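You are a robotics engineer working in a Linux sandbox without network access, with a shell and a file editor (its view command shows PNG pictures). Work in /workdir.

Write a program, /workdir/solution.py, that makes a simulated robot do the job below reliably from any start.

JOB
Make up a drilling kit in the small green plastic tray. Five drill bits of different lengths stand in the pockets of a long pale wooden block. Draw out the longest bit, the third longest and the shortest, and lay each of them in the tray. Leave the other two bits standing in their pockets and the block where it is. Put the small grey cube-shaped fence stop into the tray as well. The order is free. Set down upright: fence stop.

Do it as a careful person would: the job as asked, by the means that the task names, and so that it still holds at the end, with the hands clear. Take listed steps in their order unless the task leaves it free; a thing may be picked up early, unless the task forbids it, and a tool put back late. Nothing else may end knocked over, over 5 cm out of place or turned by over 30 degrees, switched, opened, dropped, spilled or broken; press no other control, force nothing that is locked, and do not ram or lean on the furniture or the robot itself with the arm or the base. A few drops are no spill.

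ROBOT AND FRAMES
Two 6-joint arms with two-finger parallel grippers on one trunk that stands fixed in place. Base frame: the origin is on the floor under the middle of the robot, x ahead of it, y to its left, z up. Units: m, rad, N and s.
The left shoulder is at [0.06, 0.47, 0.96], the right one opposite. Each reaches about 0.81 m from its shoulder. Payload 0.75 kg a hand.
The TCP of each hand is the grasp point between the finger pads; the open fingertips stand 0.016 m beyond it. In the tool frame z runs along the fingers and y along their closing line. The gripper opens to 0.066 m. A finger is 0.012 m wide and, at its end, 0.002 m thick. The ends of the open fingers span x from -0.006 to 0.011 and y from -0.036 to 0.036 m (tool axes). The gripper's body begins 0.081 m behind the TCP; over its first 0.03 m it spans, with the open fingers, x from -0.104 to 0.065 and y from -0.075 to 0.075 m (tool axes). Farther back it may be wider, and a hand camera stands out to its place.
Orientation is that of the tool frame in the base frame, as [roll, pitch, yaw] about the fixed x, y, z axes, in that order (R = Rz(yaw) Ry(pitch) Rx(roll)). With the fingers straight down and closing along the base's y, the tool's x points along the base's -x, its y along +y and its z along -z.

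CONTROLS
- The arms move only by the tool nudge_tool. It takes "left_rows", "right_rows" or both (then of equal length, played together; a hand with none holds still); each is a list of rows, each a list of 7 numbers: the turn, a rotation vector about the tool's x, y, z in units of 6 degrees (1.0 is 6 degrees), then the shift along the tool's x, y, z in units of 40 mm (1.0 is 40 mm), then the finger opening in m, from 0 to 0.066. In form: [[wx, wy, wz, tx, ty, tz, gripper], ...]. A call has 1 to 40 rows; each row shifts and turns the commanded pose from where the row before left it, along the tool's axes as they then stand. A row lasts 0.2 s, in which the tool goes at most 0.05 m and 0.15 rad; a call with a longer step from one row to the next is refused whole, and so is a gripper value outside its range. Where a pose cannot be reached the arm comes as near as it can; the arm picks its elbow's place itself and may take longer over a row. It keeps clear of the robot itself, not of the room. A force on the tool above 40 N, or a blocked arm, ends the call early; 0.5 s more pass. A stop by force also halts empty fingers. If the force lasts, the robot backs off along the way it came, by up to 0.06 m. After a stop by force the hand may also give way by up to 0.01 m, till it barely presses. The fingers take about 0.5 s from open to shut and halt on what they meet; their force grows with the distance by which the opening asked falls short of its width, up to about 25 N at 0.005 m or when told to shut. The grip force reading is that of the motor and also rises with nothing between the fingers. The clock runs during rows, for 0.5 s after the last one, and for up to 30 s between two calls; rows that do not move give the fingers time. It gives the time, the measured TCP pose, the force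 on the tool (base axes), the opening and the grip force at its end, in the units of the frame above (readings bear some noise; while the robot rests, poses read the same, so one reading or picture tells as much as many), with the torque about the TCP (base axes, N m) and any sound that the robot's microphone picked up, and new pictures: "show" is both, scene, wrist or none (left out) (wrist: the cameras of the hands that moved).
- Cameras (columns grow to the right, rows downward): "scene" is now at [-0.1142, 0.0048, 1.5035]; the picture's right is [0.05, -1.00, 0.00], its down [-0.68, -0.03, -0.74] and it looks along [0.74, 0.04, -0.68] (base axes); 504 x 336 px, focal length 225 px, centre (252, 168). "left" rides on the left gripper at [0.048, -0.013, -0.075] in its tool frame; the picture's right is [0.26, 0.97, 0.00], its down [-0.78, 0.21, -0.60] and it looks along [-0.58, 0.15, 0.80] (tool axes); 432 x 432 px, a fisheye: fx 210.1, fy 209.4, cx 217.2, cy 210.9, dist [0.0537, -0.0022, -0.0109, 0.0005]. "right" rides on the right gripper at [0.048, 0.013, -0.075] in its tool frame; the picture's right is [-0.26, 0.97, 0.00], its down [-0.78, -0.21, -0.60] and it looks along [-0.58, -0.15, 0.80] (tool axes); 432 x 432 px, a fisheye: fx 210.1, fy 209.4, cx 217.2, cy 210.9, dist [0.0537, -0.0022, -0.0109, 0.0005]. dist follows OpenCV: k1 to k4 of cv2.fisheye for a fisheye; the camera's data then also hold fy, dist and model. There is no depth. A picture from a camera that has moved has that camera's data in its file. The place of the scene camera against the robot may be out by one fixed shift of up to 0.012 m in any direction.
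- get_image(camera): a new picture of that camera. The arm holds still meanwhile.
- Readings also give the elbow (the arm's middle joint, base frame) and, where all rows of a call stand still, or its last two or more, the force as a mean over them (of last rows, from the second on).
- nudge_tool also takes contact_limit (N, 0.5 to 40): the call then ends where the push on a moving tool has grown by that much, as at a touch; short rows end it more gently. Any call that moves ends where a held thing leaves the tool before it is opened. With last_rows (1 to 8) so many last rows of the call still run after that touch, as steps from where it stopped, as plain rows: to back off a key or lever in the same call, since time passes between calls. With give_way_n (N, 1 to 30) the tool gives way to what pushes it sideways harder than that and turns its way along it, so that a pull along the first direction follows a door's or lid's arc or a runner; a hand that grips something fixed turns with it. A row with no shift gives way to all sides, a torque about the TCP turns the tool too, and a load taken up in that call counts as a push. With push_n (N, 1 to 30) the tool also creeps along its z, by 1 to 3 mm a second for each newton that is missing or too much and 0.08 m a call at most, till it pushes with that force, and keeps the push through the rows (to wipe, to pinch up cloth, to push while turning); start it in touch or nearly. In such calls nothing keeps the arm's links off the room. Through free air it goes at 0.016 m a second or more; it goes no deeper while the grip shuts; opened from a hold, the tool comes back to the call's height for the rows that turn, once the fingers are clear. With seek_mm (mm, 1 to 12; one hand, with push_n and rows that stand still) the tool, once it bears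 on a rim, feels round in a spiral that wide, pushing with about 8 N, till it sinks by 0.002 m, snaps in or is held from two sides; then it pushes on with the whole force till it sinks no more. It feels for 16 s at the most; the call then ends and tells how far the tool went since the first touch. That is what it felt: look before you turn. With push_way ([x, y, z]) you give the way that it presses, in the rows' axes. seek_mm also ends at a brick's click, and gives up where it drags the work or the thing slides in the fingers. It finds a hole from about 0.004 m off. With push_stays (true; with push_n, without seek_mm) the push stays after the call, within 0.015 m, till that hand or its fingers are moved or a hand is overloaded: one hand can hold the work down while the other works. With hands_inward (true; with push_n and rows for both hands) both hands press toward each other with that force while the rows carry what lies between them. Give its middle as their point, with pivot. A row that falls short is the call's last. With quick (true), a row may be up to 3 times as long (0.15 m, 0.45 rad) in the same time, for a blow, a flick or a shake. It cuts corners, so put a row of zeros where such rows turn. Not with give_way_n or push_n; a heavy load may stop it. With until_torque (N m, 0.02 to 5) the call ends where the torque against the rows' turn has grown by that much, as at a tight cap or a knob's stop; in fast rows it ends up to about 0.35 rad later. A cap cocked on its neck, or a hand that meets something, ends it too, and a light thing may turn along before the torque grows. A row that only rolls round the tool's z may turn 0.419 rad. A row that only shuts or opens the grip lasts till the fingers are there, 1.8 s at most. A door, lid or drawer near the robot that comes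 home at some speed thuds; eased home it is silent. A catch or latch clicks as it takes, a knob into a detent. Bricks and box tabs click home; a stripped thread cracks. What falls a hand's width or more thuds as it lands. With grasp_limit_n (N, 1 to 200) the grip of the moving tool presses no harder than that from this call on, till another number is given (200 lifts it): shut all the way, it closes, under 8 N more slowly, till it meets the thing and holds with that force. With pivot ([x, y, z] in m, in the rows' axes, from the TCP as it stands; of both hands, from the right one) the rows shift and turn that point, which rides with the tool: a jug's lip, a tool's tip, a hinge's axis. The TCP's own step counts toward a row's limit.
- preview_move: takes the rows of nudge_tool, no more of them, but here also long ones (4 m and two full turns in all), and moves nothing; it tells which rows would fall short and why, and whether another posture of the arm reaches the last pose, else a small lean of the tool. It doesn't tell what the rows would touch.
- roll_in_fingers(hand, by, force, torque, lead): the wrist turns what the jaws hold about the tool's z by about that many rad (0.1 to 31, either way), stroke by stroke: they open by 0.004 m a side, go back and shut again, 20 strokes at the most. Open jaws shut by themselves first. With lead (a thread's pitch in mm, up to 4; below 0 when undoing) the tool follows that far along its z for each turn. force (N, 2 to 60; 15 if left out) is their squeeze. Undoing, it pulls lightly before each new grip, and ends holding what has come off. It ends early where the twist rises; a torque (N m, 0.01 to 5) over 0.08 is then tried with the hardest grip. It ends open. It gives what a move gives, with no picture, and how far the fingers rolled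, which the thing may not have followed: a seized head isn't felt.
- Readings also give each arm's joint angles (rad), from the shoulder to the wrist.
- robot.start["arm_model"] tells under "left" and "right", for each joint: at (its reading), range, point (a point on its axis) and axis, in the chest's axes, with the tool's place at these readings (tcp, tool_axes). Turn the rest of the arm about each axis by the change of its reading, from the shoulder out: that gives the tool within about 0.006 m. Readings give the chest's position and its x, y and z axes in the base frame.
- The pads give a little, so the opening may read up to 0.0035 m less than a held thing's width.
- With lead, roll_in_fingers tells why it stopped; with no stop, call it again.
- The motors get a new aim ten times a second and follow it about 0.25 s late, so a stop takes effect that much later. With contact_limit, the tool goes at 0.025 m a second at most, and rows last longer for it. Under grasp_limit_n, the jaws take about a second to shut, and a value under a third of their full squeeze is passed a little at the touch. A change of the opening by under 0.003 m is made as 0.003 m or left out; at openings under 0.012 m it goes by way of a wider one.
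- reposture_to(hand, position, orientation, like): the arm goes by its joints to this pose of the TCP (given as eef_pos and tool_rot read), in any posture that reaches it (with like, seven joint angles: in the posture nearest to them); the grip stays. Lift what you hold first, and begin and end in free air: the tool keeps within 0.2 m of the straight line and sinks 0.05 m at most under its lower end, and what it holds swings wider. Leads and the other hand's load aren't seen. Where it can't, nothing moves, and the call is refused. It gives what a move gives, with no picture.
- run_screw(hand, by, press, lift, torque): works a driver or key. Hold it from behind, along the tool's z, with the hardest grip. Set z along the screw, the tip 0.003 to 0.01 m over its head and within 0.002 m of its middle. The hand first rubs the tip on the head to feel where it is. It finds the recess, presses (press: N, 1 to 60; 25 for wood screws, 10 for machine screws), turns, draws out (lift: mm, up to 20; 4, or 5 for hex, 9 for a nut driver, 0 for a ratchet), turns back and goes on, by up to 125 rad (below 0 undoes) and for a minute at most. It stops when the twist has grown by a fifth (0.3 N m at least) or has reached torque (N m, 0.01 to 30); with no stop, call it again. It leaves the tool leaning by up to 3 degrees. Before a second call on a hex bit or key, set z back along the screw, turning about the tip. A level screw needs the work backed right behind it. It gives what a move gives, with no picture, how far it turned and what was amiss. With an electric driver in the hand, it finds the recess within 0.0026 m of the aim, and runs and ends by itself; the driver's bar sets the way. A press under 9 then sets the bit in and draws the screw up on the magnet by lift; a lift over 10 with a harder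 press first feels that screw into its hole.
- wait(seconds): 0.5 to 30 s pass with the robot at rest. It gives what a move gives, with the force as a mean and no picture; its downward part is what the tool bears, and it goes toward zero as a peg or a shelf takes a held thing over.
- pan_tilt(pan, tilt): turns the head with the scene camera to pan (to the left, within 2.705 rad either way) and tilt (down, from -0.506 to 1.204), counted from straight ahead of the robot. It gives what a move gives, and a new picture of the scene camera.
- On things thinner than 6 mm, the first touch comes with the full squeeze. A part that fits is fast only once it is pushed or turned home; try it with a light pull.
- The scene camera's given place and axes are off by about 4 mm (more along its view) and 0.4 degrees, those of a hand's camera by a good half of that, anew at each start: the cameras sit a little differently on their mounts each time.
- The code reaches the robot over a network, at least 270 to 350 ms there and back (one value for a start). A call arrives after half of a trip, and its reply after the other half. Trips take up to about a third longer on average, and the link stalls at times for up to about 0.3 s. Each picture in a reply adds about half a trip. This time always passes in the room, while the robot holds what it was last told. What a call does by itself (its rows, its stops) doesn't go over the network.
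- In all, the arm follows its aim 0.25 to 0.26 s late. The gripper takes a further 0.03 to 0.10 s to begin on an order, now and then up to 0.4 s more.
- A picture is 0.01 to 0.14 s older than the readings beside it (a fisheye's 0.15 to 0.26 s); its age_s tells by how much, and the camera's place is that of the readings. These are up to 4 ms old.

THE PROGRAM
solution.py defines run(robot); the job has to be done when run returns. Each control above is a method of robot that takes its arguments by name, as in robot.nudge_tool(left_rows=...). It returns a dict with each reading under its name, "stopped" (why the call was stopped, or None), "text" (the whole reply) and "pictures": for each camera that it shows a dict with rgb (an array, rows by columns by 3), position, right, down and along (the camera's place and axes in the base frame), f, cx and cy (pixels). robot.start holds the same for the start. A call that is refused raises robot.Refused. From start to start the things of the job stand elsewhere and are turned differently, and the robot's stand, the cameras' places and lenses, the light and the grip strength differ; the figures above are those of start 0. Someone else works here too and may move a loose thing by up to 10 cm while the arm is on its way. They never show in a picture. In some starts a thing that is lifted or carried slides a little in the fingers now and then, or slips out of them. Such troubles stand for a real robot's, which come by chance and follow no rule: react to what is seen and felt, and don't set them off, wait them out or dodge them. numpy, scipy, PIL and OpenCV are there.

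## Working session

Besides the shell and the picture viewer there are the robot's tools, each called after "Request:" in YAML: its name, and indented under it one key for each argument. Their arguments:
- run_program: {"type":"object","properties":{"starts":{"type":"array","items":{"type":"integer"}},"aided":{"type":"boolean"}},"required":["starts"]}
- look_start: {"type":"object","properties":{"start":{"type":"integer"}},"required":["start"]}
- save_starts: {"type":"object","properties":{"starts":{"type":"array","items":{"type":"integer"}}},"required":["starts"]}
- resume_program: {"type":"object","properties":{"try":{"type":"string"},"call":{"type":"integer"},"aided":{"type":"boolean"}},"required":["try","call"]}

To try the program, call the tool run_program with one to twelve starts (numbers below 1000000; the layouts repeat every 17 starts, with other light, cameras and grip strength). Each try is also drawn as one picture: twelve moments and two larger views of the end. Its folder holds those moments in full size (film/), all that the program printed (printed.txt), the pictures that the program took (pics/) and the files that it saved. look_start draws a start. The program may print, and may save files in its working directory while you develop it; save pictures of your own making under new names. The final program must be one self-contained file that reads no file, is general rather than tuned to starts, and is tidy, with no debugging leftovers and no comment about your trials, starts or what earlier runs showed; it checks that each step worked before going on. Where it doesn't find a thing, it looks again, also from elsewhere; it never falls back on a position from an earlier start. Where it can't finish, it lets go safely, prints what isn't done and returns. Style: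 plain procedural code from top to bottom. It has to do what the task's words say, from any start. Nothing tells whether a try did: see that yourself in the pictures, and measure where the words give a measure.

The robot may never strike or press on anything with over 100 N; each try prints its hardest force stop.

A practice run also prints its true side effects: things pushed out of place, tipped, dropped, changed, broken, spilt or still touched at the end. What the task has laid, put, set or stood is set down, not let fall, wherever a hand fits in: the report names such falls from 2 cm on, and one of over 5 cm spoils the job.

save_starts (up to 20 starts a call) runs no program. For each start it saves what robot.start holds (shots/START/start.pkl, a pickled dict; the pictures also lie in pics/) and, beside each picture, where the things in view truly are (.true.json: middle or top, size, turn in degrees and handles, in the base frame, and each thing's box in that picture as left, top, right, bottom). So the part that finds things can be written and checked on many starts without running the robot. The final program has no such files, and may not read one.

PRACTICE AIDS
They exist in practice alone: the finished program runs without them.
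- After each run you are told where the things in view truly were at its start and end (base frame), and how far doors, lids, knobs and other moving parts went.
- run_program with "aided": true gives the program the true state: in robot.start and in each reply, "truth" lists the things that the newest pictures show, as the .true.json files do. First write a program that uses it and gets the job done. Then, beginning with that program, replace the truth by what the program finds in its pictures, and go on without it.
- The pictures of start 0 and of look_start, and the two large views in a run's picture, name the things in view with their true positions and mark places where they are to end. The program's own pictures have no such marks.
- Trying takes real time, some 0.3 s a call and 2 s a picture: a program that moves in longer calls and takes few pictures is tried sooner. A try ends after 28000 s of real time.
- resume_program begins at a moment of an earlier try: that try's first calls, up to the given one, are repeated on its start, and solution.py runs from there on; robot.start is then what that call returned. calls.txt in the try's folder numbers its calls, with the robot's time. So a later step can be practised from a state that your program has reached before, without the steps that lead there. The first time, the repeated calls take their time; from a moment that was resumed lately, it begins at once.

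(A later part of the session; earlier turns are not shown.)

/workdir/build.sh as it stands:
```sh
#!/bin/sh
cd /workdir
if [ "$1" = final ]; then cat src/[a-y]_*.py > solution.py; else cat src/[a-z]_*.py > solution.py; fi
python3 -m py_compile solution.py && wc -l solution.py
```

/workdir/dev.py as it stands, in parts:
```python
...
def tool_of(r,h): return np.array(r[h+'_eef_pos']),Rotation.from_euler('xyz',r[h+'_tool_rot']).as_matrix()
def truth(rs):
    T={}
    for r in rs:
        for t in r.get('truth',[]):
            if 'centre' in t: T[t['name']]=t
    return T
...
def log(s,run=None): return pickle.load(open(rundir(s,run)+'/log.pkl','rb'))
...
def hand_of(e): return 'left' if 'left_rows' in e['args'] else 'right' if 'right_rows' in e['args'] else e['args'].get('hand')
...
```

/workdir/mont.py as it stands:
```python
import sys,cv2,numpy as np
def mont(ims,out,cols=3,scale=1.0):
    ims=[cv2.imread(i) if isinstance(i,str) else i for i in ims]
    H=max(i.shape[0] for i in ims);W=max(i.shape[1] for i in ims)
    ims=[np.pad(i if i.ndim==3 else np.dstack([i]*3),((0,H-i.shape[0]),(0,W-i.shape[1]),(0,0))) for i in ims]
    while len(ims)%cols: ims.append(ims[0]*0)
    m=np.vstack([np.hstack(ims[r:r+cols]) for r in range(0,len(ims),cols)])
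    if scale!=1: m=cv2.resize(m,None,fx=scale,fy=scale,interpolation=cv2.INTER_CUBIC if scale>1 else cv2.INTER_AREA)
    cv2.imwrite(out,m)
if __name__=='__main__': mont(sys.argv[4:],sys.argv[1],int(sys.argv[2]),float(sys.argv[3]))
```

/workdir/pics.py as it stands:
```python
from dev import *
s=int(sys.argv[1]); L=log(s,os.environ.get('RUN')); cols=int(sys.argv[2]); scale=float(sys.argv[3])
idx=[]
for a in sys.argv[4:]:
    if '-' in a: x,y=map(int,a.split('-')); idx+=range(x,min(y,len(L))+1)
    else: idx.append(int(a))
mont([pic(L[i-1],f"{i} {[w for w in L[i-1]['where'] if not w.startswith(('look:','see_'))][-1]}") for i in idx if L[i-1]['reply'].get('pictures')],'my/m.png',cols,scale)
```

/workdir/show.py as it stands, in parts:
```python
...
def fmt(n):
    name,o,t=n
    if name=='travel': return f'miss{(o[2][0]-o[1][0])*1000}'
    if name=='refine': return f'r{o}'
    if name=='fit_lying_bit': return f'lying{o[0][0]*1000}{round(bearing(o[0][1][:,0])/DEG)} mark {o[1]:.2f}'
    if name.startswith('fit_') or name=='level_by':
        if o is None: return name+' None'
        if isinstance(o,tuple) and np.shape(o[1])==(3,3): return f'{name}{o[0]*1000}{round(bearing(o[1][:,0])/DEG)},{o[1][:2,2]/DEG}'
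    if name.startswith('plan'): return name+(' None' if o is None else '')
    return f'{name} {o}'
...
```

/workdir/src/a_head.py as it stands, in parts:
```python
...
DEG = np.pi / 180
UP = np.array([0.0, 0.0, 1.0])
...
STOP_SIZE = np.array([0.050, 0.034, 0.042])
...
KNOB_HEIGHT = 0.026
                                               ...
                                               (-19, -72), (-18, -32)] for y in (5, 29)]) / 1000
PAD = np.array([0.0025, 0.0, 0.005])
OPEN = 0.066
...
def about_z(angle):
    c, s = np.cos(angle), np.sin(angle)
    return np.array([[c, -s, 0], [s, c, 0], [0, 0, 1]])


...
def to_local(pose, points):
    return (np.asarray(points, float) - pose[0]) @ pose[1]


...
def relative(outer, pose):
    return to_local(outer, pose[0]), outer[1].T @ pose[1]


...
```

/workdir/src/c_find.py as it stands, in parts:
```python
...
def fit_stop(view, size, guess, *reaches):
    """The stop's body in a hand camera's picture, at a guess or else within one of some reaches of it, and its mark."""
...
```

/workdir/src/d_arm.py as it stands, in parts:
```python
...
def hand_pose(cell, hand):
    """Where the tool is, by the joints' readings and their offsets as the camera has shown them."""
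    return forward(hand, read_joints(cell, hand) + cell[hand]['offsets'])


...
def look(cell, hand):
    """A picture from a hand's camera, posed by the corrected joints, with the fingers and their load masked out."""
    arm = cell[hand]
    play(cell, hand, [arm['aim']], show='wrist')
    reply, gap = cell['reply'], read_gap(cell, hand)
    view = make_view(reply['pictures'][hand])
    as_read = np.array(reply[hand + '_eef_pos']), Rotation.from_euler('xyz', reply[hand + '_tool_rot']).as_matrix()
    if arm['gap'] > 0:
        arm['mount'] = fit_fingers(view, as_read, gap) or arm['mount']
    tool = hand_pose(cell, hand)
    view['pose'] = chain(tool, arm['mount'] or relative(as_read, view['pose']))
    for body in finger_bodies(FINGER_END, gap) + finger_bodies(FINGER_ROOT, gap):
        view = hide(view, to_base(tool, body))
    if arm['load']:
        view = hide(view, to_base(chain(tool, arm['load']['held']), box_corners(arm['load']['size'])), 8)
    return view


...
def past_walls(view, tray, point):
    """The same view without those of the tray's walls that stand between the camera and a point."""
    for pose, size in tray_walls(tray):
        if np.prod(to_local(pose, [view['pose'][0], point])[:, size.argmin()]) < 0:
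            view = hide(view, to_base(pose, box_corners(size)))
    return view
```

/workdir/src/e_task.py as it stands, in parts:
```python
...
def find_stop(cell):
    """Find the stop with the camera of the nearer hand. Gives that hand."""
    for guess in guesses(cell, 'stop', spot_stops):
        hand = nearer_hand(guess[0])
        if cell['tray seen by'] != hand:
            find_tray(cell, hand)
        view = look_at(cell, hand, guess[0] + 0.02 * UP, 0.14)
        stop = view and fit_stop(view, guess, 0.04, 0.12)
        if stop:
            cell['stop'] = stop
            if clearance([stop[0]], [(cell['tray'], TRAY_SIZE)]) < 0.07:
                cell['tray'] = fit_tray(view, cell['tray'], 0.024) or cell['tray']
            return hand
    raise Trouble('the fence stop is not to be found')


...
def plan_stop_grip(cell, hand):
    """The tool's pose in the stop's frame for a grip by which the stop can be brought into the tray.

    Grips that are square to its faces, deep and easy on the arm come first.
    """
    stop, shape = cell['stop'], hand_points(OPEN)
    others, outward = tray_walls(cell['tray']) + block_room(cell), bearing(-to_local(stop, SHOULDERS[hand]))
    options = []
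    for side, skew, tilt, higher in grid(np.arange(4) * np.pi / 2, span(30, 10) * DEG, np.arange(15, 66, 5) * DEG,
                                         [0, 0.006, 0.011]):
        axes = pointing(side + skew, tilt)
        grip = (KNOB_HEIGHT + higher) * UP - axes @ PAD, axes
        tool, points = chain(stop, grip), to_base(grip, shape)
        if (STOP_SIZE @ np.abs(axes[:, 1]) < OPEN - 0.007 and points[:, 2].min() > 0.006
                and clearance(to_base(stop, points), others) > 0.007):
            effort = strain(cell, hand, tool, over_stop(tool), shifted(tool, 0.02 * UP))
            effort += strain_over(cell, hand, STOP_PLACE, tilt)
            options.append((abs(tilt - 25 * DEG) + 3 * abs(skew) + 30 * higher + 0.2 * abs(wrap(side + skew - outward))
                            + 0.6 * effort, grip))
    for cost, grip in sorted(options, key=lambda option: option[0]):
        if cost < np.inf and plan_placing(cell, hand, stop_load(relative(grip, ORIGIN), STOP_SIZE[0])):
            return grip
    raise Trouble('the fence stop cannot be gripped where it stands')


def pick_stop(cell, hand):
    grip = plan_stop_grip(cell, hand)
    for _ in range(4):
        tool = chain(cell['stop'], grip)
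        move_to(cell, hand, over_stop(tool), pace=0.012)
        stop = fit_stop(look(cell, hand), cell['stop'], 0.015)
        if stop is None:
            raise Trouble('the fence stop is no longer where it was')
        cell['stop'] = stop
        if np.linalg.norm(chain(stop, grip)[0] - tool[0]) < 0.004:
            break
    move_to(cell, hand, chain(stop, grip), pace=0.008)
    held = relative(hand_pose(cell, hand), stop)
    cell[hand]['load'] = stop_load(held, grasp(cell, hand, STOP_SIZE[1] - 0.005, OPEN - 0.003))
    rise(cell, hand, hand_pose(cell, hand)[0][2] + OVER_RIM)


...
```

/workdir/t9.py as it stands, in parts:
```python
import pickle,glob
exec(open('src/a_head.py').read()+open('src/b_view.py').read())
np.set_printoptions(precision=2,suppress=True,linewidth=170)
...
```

```bash
cd /workdir && python3 - <<'E'
p='src/a_head.py'; s=open(p).read()
s=s.replace("PAD = np.array([0.0025, 0.0, 0.005])","PAD = np.array([0.0025, 0.0, 0.011])")
open(p,'w').write(s)
p='src/d_arm.py'; s=open(p).read()
s=s.replace("if arm['gap'] > 0:\n        arm['mount']","if arm['gap'] == OPEN:\n        arm['mount']")
open(p,'w').write(s)
p='src/e_task.py'; s=open(p).read()
s=s.replace("stop = view and fit_stop(view, guess, 0.04, 0.12)","stop = view and fit_stop(past_walls(view, cell['tray'], guess[0]), STOP_SIZE, guess, 0.04, 0.12)[0]")
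s=s.replace("stop = fit_stop(look(cell, hand), cell['stop'], 0.015)","stop = fit_stop(past_walls(look(cell, hand), cell['tray'], cell['stop'][0]), STOP_SIZE, cell['stop'])[0]")
s=s.replace("grip = (KNOB_HEIGHT + higher) * UP - axes @ PAD, axes","grip = (KNOB_HEIGHT + higher) * UP - axes @ (PAD - 0.002 * UP), axes")
open(p,'w').write(s)
p='show.py'; s=open(p).read()
s=s.replace("    if name.startswith('fit_') or","    if name=='fit_stop' and o is not None and np.shape(o[1])==(): return fmt((name,o[0],t))+f' m{o[1]:.2f}'\n    if name.startswith('fit_') or")
open(p,'w').write(s)
E
./build.sh; python3 t27.py 0 1 2 3 4 5 6 7 8 9 10 11 12 13 14 15 16 2>&1 | cut -c1-220 | tail -40
```

```text
1309 solution.py
0 3.7s tilt 45 skew -10 h 0.025 elb 50 113 stop [ 56. -26.] hd 70 | t45 e71 [-12.  36.] 5 room 9 e73 in0 | t45 e72 [-30.   4.] 0 room 9 e74 in0 | t45 e68 [-34. -22.] 0 room 8 e71 in0
1 3.1s tilt 25 skew 0 h 0.024 elb 87 69 stop [ 56. -22.] hd 170 | t45 e71 [-12.  36.] 5 room 9 e73 in0 | t45 e72 [-30.   4.] 0 room 9 e74 in0 | t45 e68 [-34. -22.] 0 room 8 e71 in0
2 2.0s tilt 30 skew 0 h 0.024 elb 59 68 stop [ 52. -22.] hd 65 | t45 e67 [-12.  36.] 10 room 13 e78 in0 | t45 e63 [-30.   4.] 10 room 8 e79 in0 | t47 e55 [-38. -22.] 5 room 8 e78 in0
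3 1.6s tilt 25 skew 0 h 0.024 elb 73 79 stop [ 52. -22.] hd 115 | t45 e86 [-12.  36.] 5 room 9 e92 in0 | t45 e84 [-30.   4.] 0 room 9 e93 in0 | t45 e78 [-34. -22.] 0 room 8 e91 in0
4 1.6s tilt 25 skew 0 h 0.024 elb 59 58 stop [ 52. -22.] hd 115 | t45 e67 [-12.  36.] 10 room 13 e78 in0 | t45 e63 [-30.   4.] 10 room 8 e79 in0 | t47 e55 [-38. -22.] 5 room 8 e78 in0
5 1.9s tilt 25 skew 0 h 0.024 elb 84 94 stop [ 52. -22.] hd 65 | t45 e71 [-12.  36.] 5 room 9 e73 in0 | t45 e72 [-30.   4.] 0 room 9 e74 in0 | t45 e68 [-34. -22.] 0 room 8 e71 in0
6 1.9s tilt 25 skew -0 h 0.024 elb 79 93 stop [ 52. -22.] hd 65 | t45 e87 [-12.  36.] 5 room 9 e89 in0 | t45 e88 [-30.   4.] 0 room 9 e90 in0 | t45 e84 [-34. -22.] 0 room 8 e87 in0
7 1.9s tilt 25 skew 0 h 0.024 elb 59 79 stop [ 52. -22.] hd 65 | t45 e70 [-12.  36.] 5 room 9 e77 in0 | t45 e69 [-30.   4.] 0 room 9 e79 in0 | t45 e61 [-34. -22.] 0 room 8 e76 in0
8 2.2s tilt 45 skew 0 h 0.025 elb 54 111 stop [ 52. -22.] hd 65 | t45 e50 [-12.  36.] 5 room 9 e53 in3 | t45 e51 [-30.   4.] 0 room 9 e55 in0 | t47 e49 [-38. -22.] 0 room 8 e49 in0
9 1.7s tilt 25 skew 0 h 0.024 elb 97 93 stop [ 52. -22.] hd 65 | t45 e87 [-12.  36.] 5 room 9 e89 in0 | t45 e88 [-30.   4.] 0 room 9 e90 in0 | t45 e84 [-34. -22.] 0 room 8 e87 in0
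10 1.7s tilt 25 skew 0 h 0.024 elb 70 55 stop [ 56. -22.] hd 10 | t47 e52 [-12.  36.] 5 room 9 e54 in0 | t47 e50 [-30.   4.] 5 room 10 e55 in0 | t51 e47 [-38. -22.] 5 room 10 e46 in0
11 1.8s tilt 45 skew 0 h 0.025 elb 44 111 stop [ 52. -22.] hd 65 | t45 e71 [-12.  36.] 5 room 9 e73 in0 | t45 e72 [-30.   4.] 0 room 9 e74 in0 | t45 e68 [-34. -22.] 0 room 8 e71 in0
12 2.0s tilt 40 skew -0 h 0.024 elb 55 118 stop [ 52. -22.] hd 65 | t45 e69 [-12.  36.] 5 room 9 e68 in0 | t45 e72 [-30.   4.] 0 room 9 e69 in0 | t45 e71 [-34. -22.] 0 room 8 e64 in0
13 1.7s tilt 45 skew -0 h 0.025 elb 58 85 stop [ 52. -22.] hd 65 | t49 e51 [-12.  36.] 10 room 13 e52 in0 | t51 e49 [-30.   4.] 10 room 10 e51 in0 | t53 e39 [-38. -22.] 10 room 10 e46 in0
14 1.8s tilt 25 skew 0 h 0.024 elb 62 78 stop [ 52. -22.] hd 65 | t47 e52 [-12.  36.] 5 room 9 e54 in0 | t47 e50 [-30.   4.] 5 room 10 e55 in0 | t51 e47 [-38. -22.] 5 room 10 e46 in0
15 2.0s tilt 25 skew -0 h 0.024 elb 55 79 stop [ 52. -22.] hd 65 | t45 e86 [-12.  36.] 5 room 9 e92 in0 | t45 e84 [-30.   4.] 0 room 9 e93 in0 | t45 e78 [-34. -22.] 0 room 8 e91 in0
16 1.5s tilt 25 skew -20 h 0.035 elb 41 78 stop [ 56. -26.] hd 65 | t47 e52 [-12.  36.] 5 room 9 e54 in0 | t47 e50 [-30.   4.] 5 room 10 e55 in0 | t51 e47 [-38. -22.] 5 room 10 e46 in0
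```

Request:
run_program:
  starts: [135,140,144,102,150,151,152,153,154,155,156,157]
  aided: true

```text
start 135: the program ran to its end; ended at 336 s after 150 calls; force stops 0; side effects: none; picture: runs/015_start135/film.png
truly, at the start (base frame, m): 10 mm drill bit middle [0.573, 0.05, 0.924], turned -135.0 degrees; kit tray top [0.495, -0.099, 0.866], turned -45.0 degrees; 6 mm drill bit middle [0.615, 0.092, 0.912], turned -135.0 degrees; 4 mm drill bit middle [0.658, 0.134, 0.906], turned -135.0 degrees; fence stop middle [0.635, -0.158, 0.884], turned -47.0 degrees; kit tray middle [0.495, -0.099, 0.877], turned -45.0 degrees; 8 mm drill bit middle [0.594, 0.071, 0.918], turned -135.0 degrees; drill bit block middle [0.615, 0.092, 0.872], turned -135.0 degrees; 5 mm drill bit middle [0.636, 0.113, 0.909], turned -135.0 degrees
truly, at the end (base frame, m): 10 mm drill bit middle [0.513, -0.064, 0.87], turned 49.0 degrees; kit tray top [0.495, -0.099, 0.866], turned -45.0 degrees; 6 mm drill bit middle [0.48, -0.071, 0.869], turned 45.0 degrees; 4 mm drill bit middle [0.452, -0.087, 0.868], turned 45.0 degrees; fence stop middle [0.524, -0.148, 0.888], turned 27.0 degrees
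The kit is made up.
calls 150 pictures 29

start 140: the program ran to its end; ended at 337 s after 152 calls; force stops 0; side effects: none; picture: runs/015_start140/film.png
truly, at the start (base frame, m): 10 mm drill bit middle [0.573, 0.12, 0.924], turned -135.0 degrees; kit tray top [0.495, -0.028, 0.866], turned -45.0 degrees; 6 mm drill bit middle [0.615, 0.163, 0.912], turned -135.0 degrees; 4 mm drill bit middle [0.658, 0.205, 0.906], turned -135.0 degrees; fence stop middle [0.582, -0.165, 0.884], turned -3.0 degrees; kit tray middle [0.495, -0.028, 0.877], turned -45.0 degrees; 8 mm drill bit middle [0.594, 0.142, 0.918], turned -135.0 degrees; drill bit block middle [0.615, 0.163, 0.872], turned -135.0 degrees; 5 mm drill bit middle [0.636, 0.184, 0.909], turned -135.0 degrees
truly, at the end (base frame, m): 10 mm drill bit middle [0.516, 0.0, 0.87], turned 56.0 degrees; kit tray top [0.495, -0.028, 0.866], turned -45.0 degrees; 6 mm drill bit middle [0.479, -0.005, 0.869], turned 50.0 degrees; 4 mm drill bit middle [0.456, -0.023, 0.869], turned 49.0 degrees; fence stop middle [0.523, -0.077, 0.888], turned 34.0 degrees
The kit is made up.
calls 152 pictures 31

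start 144: the program ran to its end; ended at 363 s after 159 calls; force stops 0; side effects: none; picture: runs/015_start144/film.png
truly, at the start (base frame, m): 10 mm drill bit middle [0.537, 0.014, 0.924], turned -135.0 degrees; kit tray top [0.46, -0.134, 0.866], turned -45.0 degrees; 6 mm drill bit middle [0.58, 0.057, 0.912], turned -135.0 degrees; 4 mm drill bit middle [0.622, 0.099, 0.906], turned -135.0 degrees; fence stop middle [0.658, -0.178, 0.884], turned -105.0 degrees; 8 mm drill bit middle [0.559, 0.035, 0.918], turned -135.0 degrees; kit tray middle [0.459, -0.134, 0.877], turned -45.0 degrees; 5 mm drill bit middle [0.601, 0.078, 0.909], turned -135.0 degrees; drill bit block middle [0.58, 0.057, 0.872], turned -135.0 degrees
truly, at the end (base frame, m): 10 mm drill bit middle [0.475, -0.103, 0.87], turned 50.0 degrees; kit tray top [0.46, -0.134, 0.866], turned -45.0 degrees; 6 mm drill bit middle [0.442, -0.113, 0.869], turned 45.0 degrees; 4 mm drill bit middle [0.419, -0.127, 0.868], turned 44.0 degrees; fence stop middle [0.481, -0.185, 0.887], turned -71.0 degrees
The kit is made up.
calls 159 pictures 31

start 102: the program ran to its end; ended at 350 s after 151 calls; force stops 0; side effects: none; picture: runs/015_start102/film.png
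truly, at the start (base frame, m): 10 mm drill bit middle [0.502, 0.05, 0.924], turned -135.0 degrees; kit tray top [0.424, -0.099, 0.866], turned -45.0 degrees; fence stop middle [0.711, -0.198, 0.884], turned 57.0 degrees; kit tray middle [0.424, -0.099, 0.877], turned -45.0 degrees; drill bit block middle [0.544, 0.092, 0.872], turned -135.0 degrees
truly, at the end (base frame, m): 10 mm drill bit middle [0.442, -0.064, 0.87], turned 50.0 degrees; kit tray top [0.424, -0.099, 0.866], turned -45.0 degrees; 6 mm drill bit middle [0.41, -0.072, 0.869], turned 44.0 degrees; 4 mm drill bit middle [0.389, -0.088, 0.868], turned 45.0 degrees; fence stop middle [0.453, -0.139, 0.887], turned 110.0 degrees
Trying again: the fence stop is no longer where it was.
The kit is made up.
calls 151 pictures 32

start 150: the program ran to its end; ended at 369 s after 164 calls; force stops 0; side effects: none; picture: runs/015_start150/film.png
truly, at the start (base frame, m): 10 mm drill bit middle [0.573, 0.05, 0.924], turned -135.0 degrees; kit tray top [0.495, -0.099, 0.866], turned -45.0 degrees; fence stop middle [0.614, -0.201, 0.884], turned -55.0 degrees; kit tray middle [0.495, -0.099, 0.877], turned -45.0 degrees; 8 mm drill bit middle [0.594, 0.071, 0.918], turned -135.0 degrees; drill bit block middle [0.615, 0.092, 0.872], turned -135.0 degrees
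truly, at the end (base frame, m): 10 mm drill bit middle [0.513, -0.064, 0.87], turned 50.0 degrees; kit tray top [0.495, -0.099, 0.866], turned -45.0 degrees; 6 mm drill bit middle [0.479, -0.074, 0.869], turned 50.0 degrees; 4 mm drill bit middle [0.452, -0.088, 0.868], turned 45.0 degrees; fence stop middle [0.514, -0.151, 0.887], turned -71.0 degrees
call 26 STOPPED stopped in row 7 (right hand): the held thing left the tool; the commanded pose is now the measured one ['persist:1228', 'put_stop:1086', 'pick_stop:1075', 'rise:769', 'move_to:753', 'travel:746']
Trying again: the right arm was stopped (stopped in row 7 (right hand): the held thing left the tool; the commanded pose is now the measured one).
The kit is made up.
calls 164 pictures 31

start 151: the program ran to its end; ended at 311 s after 135 calls; force stops 0; side effects: none; picture: runs/015_start151/film.png
truly, at the start (base frame, m): 10 mm drill bit middle [0.502, 0.12, 0.924], turned -135.0 degrees; kit tray top [0.424, -0.028, 0.866], turned -45.0 degrees; 6 mm drill bit middle [0.544, 0.163, 0.912], turned -135.0 degrees; 4 mm drill bit middle [0.587, 0.205, 0.906], turned -135.0 degrees; fence stop middle [0.575, -0.131, 0.884], turned 154.0 degrees; kit tray middle [0.424, -0.028, 0.877], turned -45.0 degrees; 8 mm drill bit middle [0.523, 0.141, 0.918], turned -135.0 degrees; drill bit block middle [0.544, 0.163, 0.872], turned -135.0 degrees; 5 mm drill bit middle [0.566, 0.184, 0.909], turned -135.0 degrees
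truly, at the end (base frame, m): 10 mm drill bit middle [0.441, 0.006, 0.87], turned 49.0 degrees; kit tray top [0.424, -0.028, 0.866], turned -45.0 degrees; 6 mm drill bit middle [0.407, -0.003, 0.869], turned 44.0 degrees; 4 mm drill bit middle [0.381, -0.02, 0.868], turned 44.0 degrees; fence stop middle [0.449, -0.076, 0.887], turned 109.0 degrees
The kit is made up.
calls 135 pictures 29

start 152: the program ran to its end; ended at 380 s after 170 calls; force stops 0; side effects: none; picture: runs/015_start152/film.png
truly, at the start (base frame, m): 10 mm drill bit middle [0.573, 0.05, 0.924], turned -135.0 degrees; kit tray top [0.495, -0.099, 0.866], turned -45.0 degrees; 6 mm drill bit middle [0.615, 0.092, 0.912], turned -135.0 degrees; 4 mm drill bit middle [0.658, 0.134, 0.906], turned -135.0 degrees; fence stop middle [0.635, -0.158, 0.884], turned -47.0 degrees; kit tray middle [0.495, -0.099, 0.877], turned -45.0 degrees; 8 mm drill bit middle [0.594, 0.071, 0.918], turned -135.0 degrees; drill bit block middle [0.615, 0.092, 0.872], turned -135.0 degrees; 5 mm drill bit middle [0.636, 0.113, 0.909], turned -135.0 degrees
truly, at the end (base frame, m): 10 mm drill bit middle [0.51, -0.068, 0.87], turned 50.0 degrees; kit tray top [0.495, -0.099, 0.866], turned -45.0 degrees; 6 mm drill bit middle [0.479, -0.074, 0.869], turned 45.0 degrees; 4 mm drill bit middle [0.451, -0.09, 0.868], turned 45.0 degrees; fence stop middle [0.522, -0.152, 0.888], turned 34.0 degrees
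The kit is made up.
calls 170 pictures 32

start 153: the program ran to its end; ended at 322 s after 142 calls; force stops 0; side effects: none; picture: runs/015_start153/film.png
truly, at the start (base frame, m): 10 mm drill bit middle [0.502, 0.05, 0.924], turned -135.0 degrees; kit tray top [0.424, -0.099, 0.866], turned -45.0 degrees; 6 mm drill bit middle [0.544, 0.092, 0.912], turned -135.0 degrees; 4 mm drill bit middle [0.587, 0.134, 0.906], turned -135.0 degrees; fence stop middle [0.711, -0.197, 0.884], turned 57.0 degrees; kit tray middle [0.424, -0.099, 0.877], turned -45.0 degrees; 8 mm drill bit middle [0.523, 0.071, 0.918], turned -135.0 degrees; drill bit block middle [0.544, 0.092, 0.872], turned -135.0 degrees; 5 mm drill bit middle [0.566, 0.113, 0.909], turned -135.0 degrees
truly, at the end (base frame, m): 10 mm drill bit middle [0.439, -0.067, 0.87], turned 50.0 degrees; kit tray top [0.424, -0.099, 0.866], turned -45.0 degrees; 6 mm drill bit middle [0.406, -0.075, 0.869], turned 45.0 degrees; 4 mm drill bit middle [0.386, -0.095, 0.869], turned 44.0 degrees; fence stop middle [0.447, -0.151, 0.887], turned 37.0 degrees
The kit is made up.
calls 142 pictures 29

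start 154: the program ran to its end; ended at 326 s after 146 calls; force stops 0; side effects: none; picture: runs/015_start154/film.png
truly, at the start (base frame, m): 10 mm drill bit middle [0.502, 0.05, 0.924], turned -135.0 degrees; kit tray top [0.424, -0.099, 0.866], turned -45.0 degrees; 4 mm drill bit middle [0.587, 0.134, 0.906], turned -135.0 degrees; fence stop middle [0.555, -0.269, 0.884], turned 45.0 degrees; kit tray middle [0.424, -0.099, 0.877], turned -45.0 degrees; 8 mm drill bit middle [0.523, 0.071, 0.918], turned -135.0 degrees; drill bit block middle [0.544, 0.092, 0.872], turned -135.0 degrees
truly, at the end (base frame, m): 10 mm drill bit middle [0.441, -0.068, 0.87], turned 50.0 degrees; kit tray top [0.424, -0.099, 0.866], turned -45.0 degrees; 6 mm drill bit middle [0.41, -0.077, 0.869], turned 45.0 degrees; 4 mm drill bit middle [0.387, -0.095, 0.869], turned 45.0 degrees; fence stop middle [0.448, -0.15, 0.887], turned 124.0 degrees
Trying again: the fence stop is no longer where it was.
The kit is made up.
calls 146 pictures 31

start 155: the program ran to its end; ended at 358 s after 165 calls; force stops 0; side effects: none; picture: runs/015_start155/film.png
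truly, at the start (base frame, m): 10 mm drill bit middle [0.573, 0.12, 0.924], turned -135.0 degrees; kit tray top [0.495, -0.028, 0.866], turned -45.0 degrees; fence stop middle [0.627, -0.211, 0.884], turned -32.0 degrees; kit tray middle [0.495, -0.028, 0.877], turned -45.0 degrees
truly, at the end (base frame, m): 10 mm drill bit middle [0.511, 0.004, 0.87], turned 54.0 degrees; kit tray top [0.495, -0.028, 0.866], turned -45.0 degrees; 6 mm drill bit middle [0.475, -0.006, 0.869], turned 54.0 degrees; 4 mm drill bit middle [0.451, -0.016, 0.868], turned 59.0 degrees; fence stop middle [0.518, -0.072, 0.887], turned -64.0 degrees
Trying again: the fence stop is no longer where it was.
The kit is made up.
calls 165 pictures 33

start 156: the program ran to its end; ended at 327 s after 149 calls; force stops 0; side effects: none; picture: runs/015_start156/film.png
truly, at the start (base frame, m): 10 mm drill bit middle [0.502, 0.12, 0.924], turned -135.0 degrees; kit tray top [0.424, -0.028, 0.866], turned -45.0 degrees; 6 mm drill bit middle [0.544, 0.163, 0.912], turned -135.0 degrees; 4 mm drill bit middle [0.587, 0.205, 0.906], turned -135.0 degrees; fence stop middle [0.53, -0.159, 0.884], turned -5.0 degrees; 8 mm drill bit middle [0.523, 0.142, 0.918], turned -135.0 degrees; kit tray middle [0.424, -0.028, 0.877], turned -45.0 degrees; drill bit block middle [0.544, 0.163, 0.872], turned -135.0 degrees; 5 mm drill bit middle [0.566, 0.184, 0.909], turned -135.0 degrees
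truly, at the end (base frame, m): 10 mm drill bit middle [0.449, 0.006, 0.87], turned 50.0 degrees; kit tray top [0.424, -0.028, 0.866], turned -45.0 degrees; 6 mm drill bit middle [0.411, -0.002, 0.869], turned 45.0 degrees; 4 mm drill bit middle [0.391, -0.025, 0.869], turned 46.0 degrees; fence stop middle [0.451, -0.073, 0.887], turned 70.0 degrees
The kit is made up.
calls 149 pictures 31

start 157: the program ran to its end; ended at 334 s after 154 calls; force stops 0; side effects: none; picture: runs/015_start157/film.png
truly, at the start (base frame, m): 10 mm drill bit middle [0.573, 0.12, 0.924], turned -135.0 degrees; kit tray top [0.495, -0.028, 0.866], turned -45.0 degrees; 6 mm drill bit middle [0.615, 0.163, 0.912], turned -135.0 degrees; 4 mm drill bit middle [0.658, 0.205, 0.906], turned -135.0 degrees; fence stop middle [0.582, -0.165, 0.884], turned -3.0 degrees; kit tray middle [0.495, -0.028, 0.877], turned -45.0 degrees; 8 mm drill bit middle [0.594, 0.142, 0.918], turned -135.0 degrees; drill bit block middle [0.615, 0.163, 0.872], turned -135.0 degrees; 5 mm drill bit middle [0.636, 0.184, 0.909], turned -135.0 degrees
truly, at the end (base frame, m): 10 mm drill bit middle [0.513, 0.006, 0.87], turned 54.0 degrees; kit tray top [0.495, -0.028, 0.866], turned -45.0 degrees; 6 mm drill bit middle [0.48, -0.001, 0.869], turned 51.0 degrees; 4 mm drill bit middle [0.457, -0.018, 0.868], turned 50.0 degrees; fence stop middle [0.515, -0.079, 0.887], turned 35.0 degrees
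The kit is made up.
calls 154 pictures 29
```

```bash
cd /workdir && cat > t57.py <<'E'
from dev import *
for d in sorted(sum([glob.glob(f'runs/{r}_start*') for r in sys.argv[1:]],[])):
    s=int(d.split('start')[1]); L=pickle.load(open(d+'/log.pkl','rb')); prev=None; out=[]
    for i,e in enumerate(L,1):
        h=hand_of(e)
        if not h or not e['cell'][h]['load'] or e['cell'][h]['gap']>0: prev=None; continue
        T=truth([e['reply']]); tool=tool_of(e['reply'],h)
        c=[(np.linalg.norm(np.array(t['centre'])-tool[0]),n) for n,t in T.items() if 'mm' in n or 'stop' in n]
        if not c: continue
        n='fence stop' if e['cell'][h]['load']['size'][2]>0.03 else {120:'10',96:'6',84:'4'}[min((120,96,84),key=lambda l:abs(l-e['cell'][h]['load']['size'][0]*1000))]+' mm drill bit'
        if n not in T: continue
        p=to_local(tool,T[n]['centre'])*1000
        if prev is not None and np.linalg.norm(p-prev)>3.5: out.append(f"{i} {n[:5]} {e['where'][-3].split(':')[0]}>{e['where'][-2].split(':')[0]} {p-prev}")
        prev=p
    T=truth([e['reply'] for e in L])
    print(s,'stop tilt',T['fence stop'].get('tilt'),T['fence stop'].get('foot_top_z'),[T[k].get('tilt') for k in sorted(T) if 'mm' in k],*out,sep=' | ')
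E
python3 t57.py 012 015
```

```text
131 | stop tilt | 1 | [0.866, 0.909] | [91, 93, 0, 92, 0] | 26 fence put_stop>put_down [-5.3 -4.4 -0.2] | 63 10 mm put_bit>put_down [ -8.6 -15.2   3.4] | 97 6 mm  put_bit>put_down [ -9.2 -16.6   3. ] | 128 4 mm  put_bit>put_down [ -9.  -14.3   0.5]
132 | stop tilt | 1 | [0.866, 0.909] | [91, 93, 0, 92, 0] | 33 fence put_stop>put_down [-3.6  1.4 -6.6] | 76 10 mm put_bit>put_down [2.5 5.8 0.5] | 112 6 mm  put_bit>put_down [1.1 6.8 0. ] | 147 4 mm  put_bit>put_down [1.3 5.5 0.9]
133 | stop tilt | 1 | [0.866, 0.909] | [91, 93, 0, 92, 0] | 67 10 mm put_bit>put_down [ -4.5 -12.5   1. ] | 98 6 mm  put_bit>put_down [ -4.3 -13.6   0.7] | 127 4 mm  put_bit>put_down [ -5.9 -13.6   0.5]
134 | stop tilt | 1 | [0.866, 0.909] | [91, 93, 0, 92, 0] | 64 10 mm put_bit>put_down [ 2.  18.5 -3.8] | 93 6 mm  put_bit>put_down [ 2.7 18.5 -1.9] | 122 4 mm  put_bit>put_down [ 0.2 15.4  1.3]
135 | stop tilt | 0 | [0.863, 0.905] | [91, 93, 0, 92, 0]
136 | stop tilt | 1 | [0.866, 0.909] | [91, 93, 0, 92, 0] | 33 fence put_stop>put_down [2.1 6.7 2.5]
137 | stop tilt | 1 | [0.866, 0.909] | [91, 93, 0, 92, 0] | 65 10 mm put_bit>put_down [ 8.3 30.6 -3.9] | 93 6 mm  go>move_to [-1.5 -5.5 -0.6] | 94 6 mm  put_bit>put_down [ 3.5 33.7 -4.1] | 121 4 mm  go>move_to [-2.1 -7.2 -0.2] | 122 4 mm  put_bit>put_down [ 9.3 23.6  5.1]
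139 | stop tilt | 1 | [0.866, 0.909] | [91, 93, 0, 92, 0] | 66 10 mm put_bit>put_down [ -5.1 -17.2   3.4] | 68 10 mm put_down>move_to [ 0.4 -3.7  0.1] | 101 6 mm  put_bit>put_down [ -6.  -18.    4.2] | 103 6 mm  put_down>move_to [ 1.  -3.4 -0.7] | 128 4 mm  go>move_to [ 1.8 -2.9  2.6] | 129 4 mm  put_bit>put_down [ -1.8 -18.8  -2.1]
140 | stop tilt | 0 | [0.863, 0.905] | [91, 93, 0, 92, 0] | 489 10 mm put_bit>put_down [-0.7 -4.   1.2] | 521 6 mm  put_bit>put_down [ 1.1 -4.2  0.7] | 550 4 mm  put_bit>put_down [ 0.8 -4.   0.5]
141 | stop tilt | 1 | [0.866, 0.909] | [91, 93, 0, 92, 0] | 27 fence put_stop>put_down [-1.8  2.5 -1.9]
144 | stop tilt | 1 | [0.866, 0.909] | [91, 93, 0, 92, 0] | 33 fence put_stop>put_down [ 3.3 -2.8  2.8] | 73 10 mm put_bit>put_down [ 1.9  7.9 -0.2] | 103 6 mm  put_bit>put_down [ 1.8  7.7 -0.4] | 180 4 mm  put_bit>put_down [1.5 7.7 0.9]
146 | stop tilt | 1 | [0.866, 0.909] | [91, 93, 0, 92, 0] | 65 10 mm put_bit>put_down [-6.8 -3.9 -0. ] | 93 6 mm  put_bit>put_down [-5.7 -4.2 -1. ] | 123 4 mm  go>move_to [1.  4.1 0. ] | 125 4 mm  put_bit>put_down [-7.2 -4.3 -1. ]
102 | stop tilt | 1 | [0.866, 0.909] | [91, 93, 0, 92, 0] | 39 fence put_stop>put_down [ 3.1  1.5 -2.3]
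135 | stop tilt | 1 | [0.866, 0.909] | [91, 93, 0, 92, 0] | 28 fence put_stop>put_down [ 4.6 -3.3  5.9]
140 | stop tilt | 1 | [0.866, 0.909] | [91, 93, 0, 92, 0] | 106 6 mm  put_bit>put_down [-0.1 -4.3  0.5] | 136 4 mm  put_bit>put_down [ 1.1 -4.6  1.4]
144 | stop tilt | 1 | [0.866, 0.909] | [91, 93, 0, 92, 14] | 32 fence put_stop>put_down [ 0.6 -2.5 -2.6] | 73 10 mm put_bit>put_down [2.2 8.  0.1] | 108 6 mm  put_bit>put_down [ 2.1  7.7 -0.2] | 143 4 mm  put_bit>put_down [2.  7.5 0.9]
150 | stop tilt | 1 | [0.866, 0.909] | [91, 93, 0, 92, 0] | 80 10 mm put_bit>put_down [ -6.  -13.1   2.2] | 116 6 mm  put_bit>put_down [ -5.  -14.6   1.8] | 147 4 mm  put_bit>put_down [ -4.9 -14.1   0.2]
151 | stop tilt | 1 | [0.866, 0.909] | [91, 93, 0, 92, 0] | 29 fence put_stop>put_down [ 0.9  3.3 -0.9] | 62 10 mm put_bit>put_down [ 1.6 16.9 -1.7] | 91 6 mm  put_bit>put_down [ 1.2 18.6 -0.7] | 118 4 mm  put_bit>put_down [ 0.6 18.9 -1. ]
152 | stop tilt | 1 | [0.866, 0.909] | [91, 93, 0, 92, 0] | 29 fence put_stop>put_down [ 5.1 -4.1  6.8] | 32 fence look_at>go_over [-5.5  0.8 -4.6] | 36 fence put_down>go_over [ 6.6 -1.7  4.6]
153 | stop tilt | 1 | [0.866, 0.909] | [91, 93, 0, 92, 0] | 26 fence put_stop>put_down [2.  6.6 3.1]
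154 | stop tilt | 1 | [0.866, 0.909] | [91, 93, 0, 92, 0] | 70 10 mm put_bit>put_down [ 8.6 30.4 -3.9] | 97 6 mm  go>move_to [-0.  -4.6 -1.4] | 98 6 mm  put_bit>put_down [ 7.7 31.7 -1.6] | 129 4 mm  go>move_to [-2.1 -6.7 -1.3] | 130 4 mm  put_bit>put_down [ 7.5 31.9 -0.9]
155 | stop tilt | 1 | [0.866, 0.909] | [91, 93, 0, 92, 0] | 41 fence put_stop>put_down [ -6.6   8.5 -14. ] | 43 fence put_down>move_to [ 1.3  3.7 -0.6] | 81 10 mm put_bit>put_down [12.5 11.7 -2.2] | 113 6 mm  go>move_to [-2.2 -2.8 -0.5] | 115 6 mm  put_bit>put_down [11.5 12.4 -2.3] | 147 4 mm  go>move_to [-4.1 -2.9 -0.2] | 149 4 mm  put_bit>put_down [10.6 11.8 -1.2]
156 | stop tilt | 1 | [0.866, 0.909] | [91, 93, 0, 92, 0] | 26 fence put_stop>put_down [-3.7 -2.8  0.5] | 64 10 mm put_bit>put_down [ -4.6 -16.1   4.5] | 66 10 mm put_down>move_to [ 0.2 -3.8 -0.2] | 98 6 mm  put_bit>put_down [ -5.3 -17.2   2.2] | 129 4 mm  go>move_to [ 2.3 -2.5  2.9] | 130 4 mm  put_bit>put_down [ -6.1 -19.1   3.2]
157 | stop tilt | 1 | [0.866, 0.909] | [91, 93, 0, 92, 0] | 69 10 mm put_bit>put_down [ 0.2 -3.6  0.6] | 105 6 mm  put_bit>put_down [ 0.2 -3.7  1.1] | 138 4 mm  put_bit>put_down [ 0.1 -3.4  1.3]
```

```bash
cd /workdir && cat > t58.py <<'E'
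from dev import *
# report every move of things that should stay
for d in sorted(sum([glob.glob(f'runs/{r}_start*') for r in sys.argv[1:]],[])):
    s=int(d.split('start')[1]); L=pickle.load(open(d+'/log.pkl','rb')); last={}; out=[]
    for i,e in enumerate(L,1):
        for n,t in truth([e['reply']]).items():
            if not n.startswith(('8 mm','5 mm','kit tray','drill bit block')): continue
            if n in last and (np.linalg.norm(np.array(t['centre'])-last[n]['centre'])>0.0015 or abs(t.get('tilt',0)-last[n].get('tilt',0))>1):
                out.append(f"{i} {n[:9]} {'>'.join(w.split(':')[0] for w in e['where'][-3:])} {(np.array(t['centre'])-last[n]['centre'])*1000} tilt {t.get('tilt')}")
            last[n]=t
    if out: print(s,*out,sep=' | ')
E
python3 t58.py 015; python3 show.py 144 60 76 | cut -c1-200
```

```text
144 | 141 8 mm dril go>move_to>travel [-6.  8. -1.] tilt 14
60 go:1163>move_to>travel g20  miss[ 0.9  1.2 -0.8] 
61 go:1163>move_to>travel g20  miss[ 2.3 -0.2  3.9] 
62 go:1163>move_to>travel g20  miss[ 0.3 -1.2  1.7] 
63 go:1163>move_to>travel g20  miss[-1.4  0.3 -5.2] 
64 draw_bit:1174>see_block>look g20  fit_block[585.3  57.1 861. ]-135,[ 0.3 -0.1] level_by[586.2  56.5 861.1]-135,[ 0.1 -0. ] 
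65 go:1163>move_to>travel g20  miss[ 0.8 -0.7  2.8] 
66 go:1163>move_to>travel g20  miss[ 0.8 -0.  -0.1] 
67 draw_bit:1174>see_block>look g20  fit_block[586.8  56.6 861.2]-135,[ 0.1 -0. ] level_by[587.   56.6 861. ]-135,[ 0. -0.] 
68 draw_bit:1180>grasp>set_gap g9   
69 go:1163>move_to>travel g9  miss[ -1.    0.6 -10. ] 
70 go:1163>move_to>travel g9  miss[ 1.4 -1.1  2.6] 
71 go:1163>move_to>travel g9  miss[-2.8  1.9 11.3] 
72 go:1163>move_to>travel g9  miss[ 0.  -0.8  0.9] 
73 put_bit:1202>put_down>travel g9  miss[ 0.8  0.6 -2.5] 
74 put_bit:1202>put_down>look g9  fit_tray[ 464.9 -137.6  861. ]-46,[-0.9  0.9] level_by[ 462.5 -134.3  860.7]-45,[-0.2  0.3] 
75 put_down:985>move_to>travel g9  miss[ 0.3  0.8 -0.8] 
76 put_bit:1202>put_down>travel g9  miss[0.4 0.5 0.3] 
```

```bash
cd /workdir && python3 show.py 144 132 146 | cut -c1-200; python3 - <<'E'
from dev import *
L=log(144)
for i in range(133,146):
    e=L[i-1]; T=truth([e['reply']]); c=dict(e['cell'],reply=e['reply']); t=relative(c['block'],hand_pose(c,'left'))
    print(i,t[0]*1000,[ (n[:4],to_local((np.array([.58,.057,.86]),about_z(-135*DEG)),T[n]['centre'])*1000,T[n]['tilt']) for n in ('4 mm drill bit','5 mm drill bit','8 mm drill bit') if n in T], len(e['args'].get('left_rows',[])))
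print(L[140]['cell']['standing'])
E
python3 pics.py 144 3 1.2 130-146
```

```text
132 go:1163>move_to>travel g20  miss[ 0.4  2.2 -3.4] 
133 go:1163>move_to>travel g20  miss[0.3 0.  0. ] 
134 draw_bit:1174>see_block>look g20  fit_block[588.4  56.3 861.3]-135,[ 0.1 -0.3] level_by[589.4  55.9 861.1]-134,[ 0.1 -0.1] 
135 go:1163>move_to>travel g20  miss[ 0.5 -0.8  2.6] 
136 go:1163>move_to>travel g20  miss[-0.6 -0.9  0.5] 
137 draw_bit:1174>see_block>look g20  fit_block[588.3  54.9 859.9]-135,[0.1 0.3] level_by[587.9  55.4 860.9]-135,[-0.1  0.1] 
138 draw_bit:1180>grasp>set_gap g2   
139 go:1163>move_to>travel g2  miss[ -1.4   0.1 -12.2] 
140 go:1163>move_to>travel g3  miss[ 0.9 -0.7  2.5] 
141 go:1163>move_to>travel g2  miss[  0.2   1.2 -11. ] 
142 go:1163>move_to>travel g2  miss[-1.6 -1.6 -1.5] 
143 put_bit:1202>put_down>travel g2  miss[-1.  -0.8  7. ] 
144 put_bit:1202>put_down>look g2  fit_tray[ 462.1 -145.   859.6]-47,[-0.3  1.5] level_by[ 460.3 -141.   860.7]-47,[-0.3  0.3] 
145 put_down:985>move_to>travel g2  miss[0.5 1.4 0.2] 
146 put_bit:1202>put_down>travel g2  miss[-0.3  0.3  1. ] 
133 [-60.2 -40.1  78.3] [('4 mm', array([-59.4,   0. ,  46. ]), 0), ('5 mm', array([-29.7,   0. ,  49. ]), 0), ('8 mm', array([30.4, -0.7, 58. ]), 0)] 3
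134 [-60.2 -40.1  78.3] [('4 mm', array([-59.4,   0. ,  46. ]), 0), ('5 mm', array([-29.7,   0. ,  49. ]), 0), ('8 mm', array([30.4, -0.7, 58. ]), 0)] 1
135 [-59.8  -5.4  68.9] [('4 mm', array([-59.4,   0. ,  46. ]), 0), ('5 mm', array([-29.7,   0. ,  49. ]), 0), ('8 mm', array([30.4, -0.7, 58. ]), 0)] 7
136 [-59.   -6.1  66.8] [('4 mm', array([-59.4,   0. ,  46. ]), 0), ('5 mm', array([-29.7,   0. ,  49. ]), 0), ('8 mm', array([30.4, -0.7, 58. ]), 0)] 3
137 [-59.   -6.2  65.4] [('4 mm', array([-59.4,   0. ,  46. ]), 0), ('5 mm', array([-29.7,   0. ,  49. ]), 0), ('8 mm', array([30.4, -0.7, 58. ]), 0)] 1
138 [-58.7  -6.   67.1] [('4 mm', array([-59.4,   0. ,  46. ]), 0), ('5 mm', array([-29.7,   0. ,  49. ]), 0), ('8 mm', array([30.4, -0.7, 58. ]), 0)] 3
139 [-59.1  -7.3  82.9] [('4 mm', array([-60.1,  -2.1,  62. ]), 1), ('5 mm', array([-29.7,   0. ,  49. ]), 0), ('8 mm', array([30.4, -0.7, 58. ]), 0)] 9
140 [-60.2  -5.1  97.6] [('4 mm', array([-61.5,   0.7,  76. ]), 0), ('5 mm', array([-29.7,   0. ,  49. ]), 0), ('8 mm', array([30.4, -0.7, 58. ]), 0)] 4
141 [ 99.  18. 116.] [('4 mm', array([94. , 23.3, 95. ]), 1), ('5 mm', array([-29.7,   0. ,  49. ]), 0), ('8 mm', array([ 29. , -10.6,  57. ]), 14)] 23
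142 [102.2  18.6 125.5] [('4 mm', array([ 96.2,  24. , 105. ]), 2), ('5 mm', array([-29.7,   0. ,  49. ]), 0), ('8 mm', array([ 29. , -10.6,  57. ]), 14)] 2
143 [247.2  -6.9  84.5] [('4 mm', array([241.1,  13.4,  77. ]), 82), ('5 mm', array([-29.7,   0. ,  49. ]), 0), ('8 mm', array([ 29. , -10.6,  57. ]), 14)] 40
144 [247.5  -6.6  83.9] [('4 mm', array([241.1,  13.4,  77. ]), 82), ('5 mm', array([-29.7,   0. ,  49. ]), 0), ('8 mm', array([ 29. , -10.6,  57. ]), 14)] 1
145 [247.6  -6.6  30.3] [('4 mm', array([243.2,  17. ,  23. ]), 83), ('5 mm', array([-29.7,   0. ,  49. ]), 0), ('8 mm', array([ 29. , -10.6,  57. ]), 14)] 10
{1: (np.float64(0.08300000000000005), np.float64(0.0)), 2: (np.float64(0.09000000000000005), np.float64(0.0)), 4: (np.float64(0.10500000000000007), np.float64(0.02))}
```

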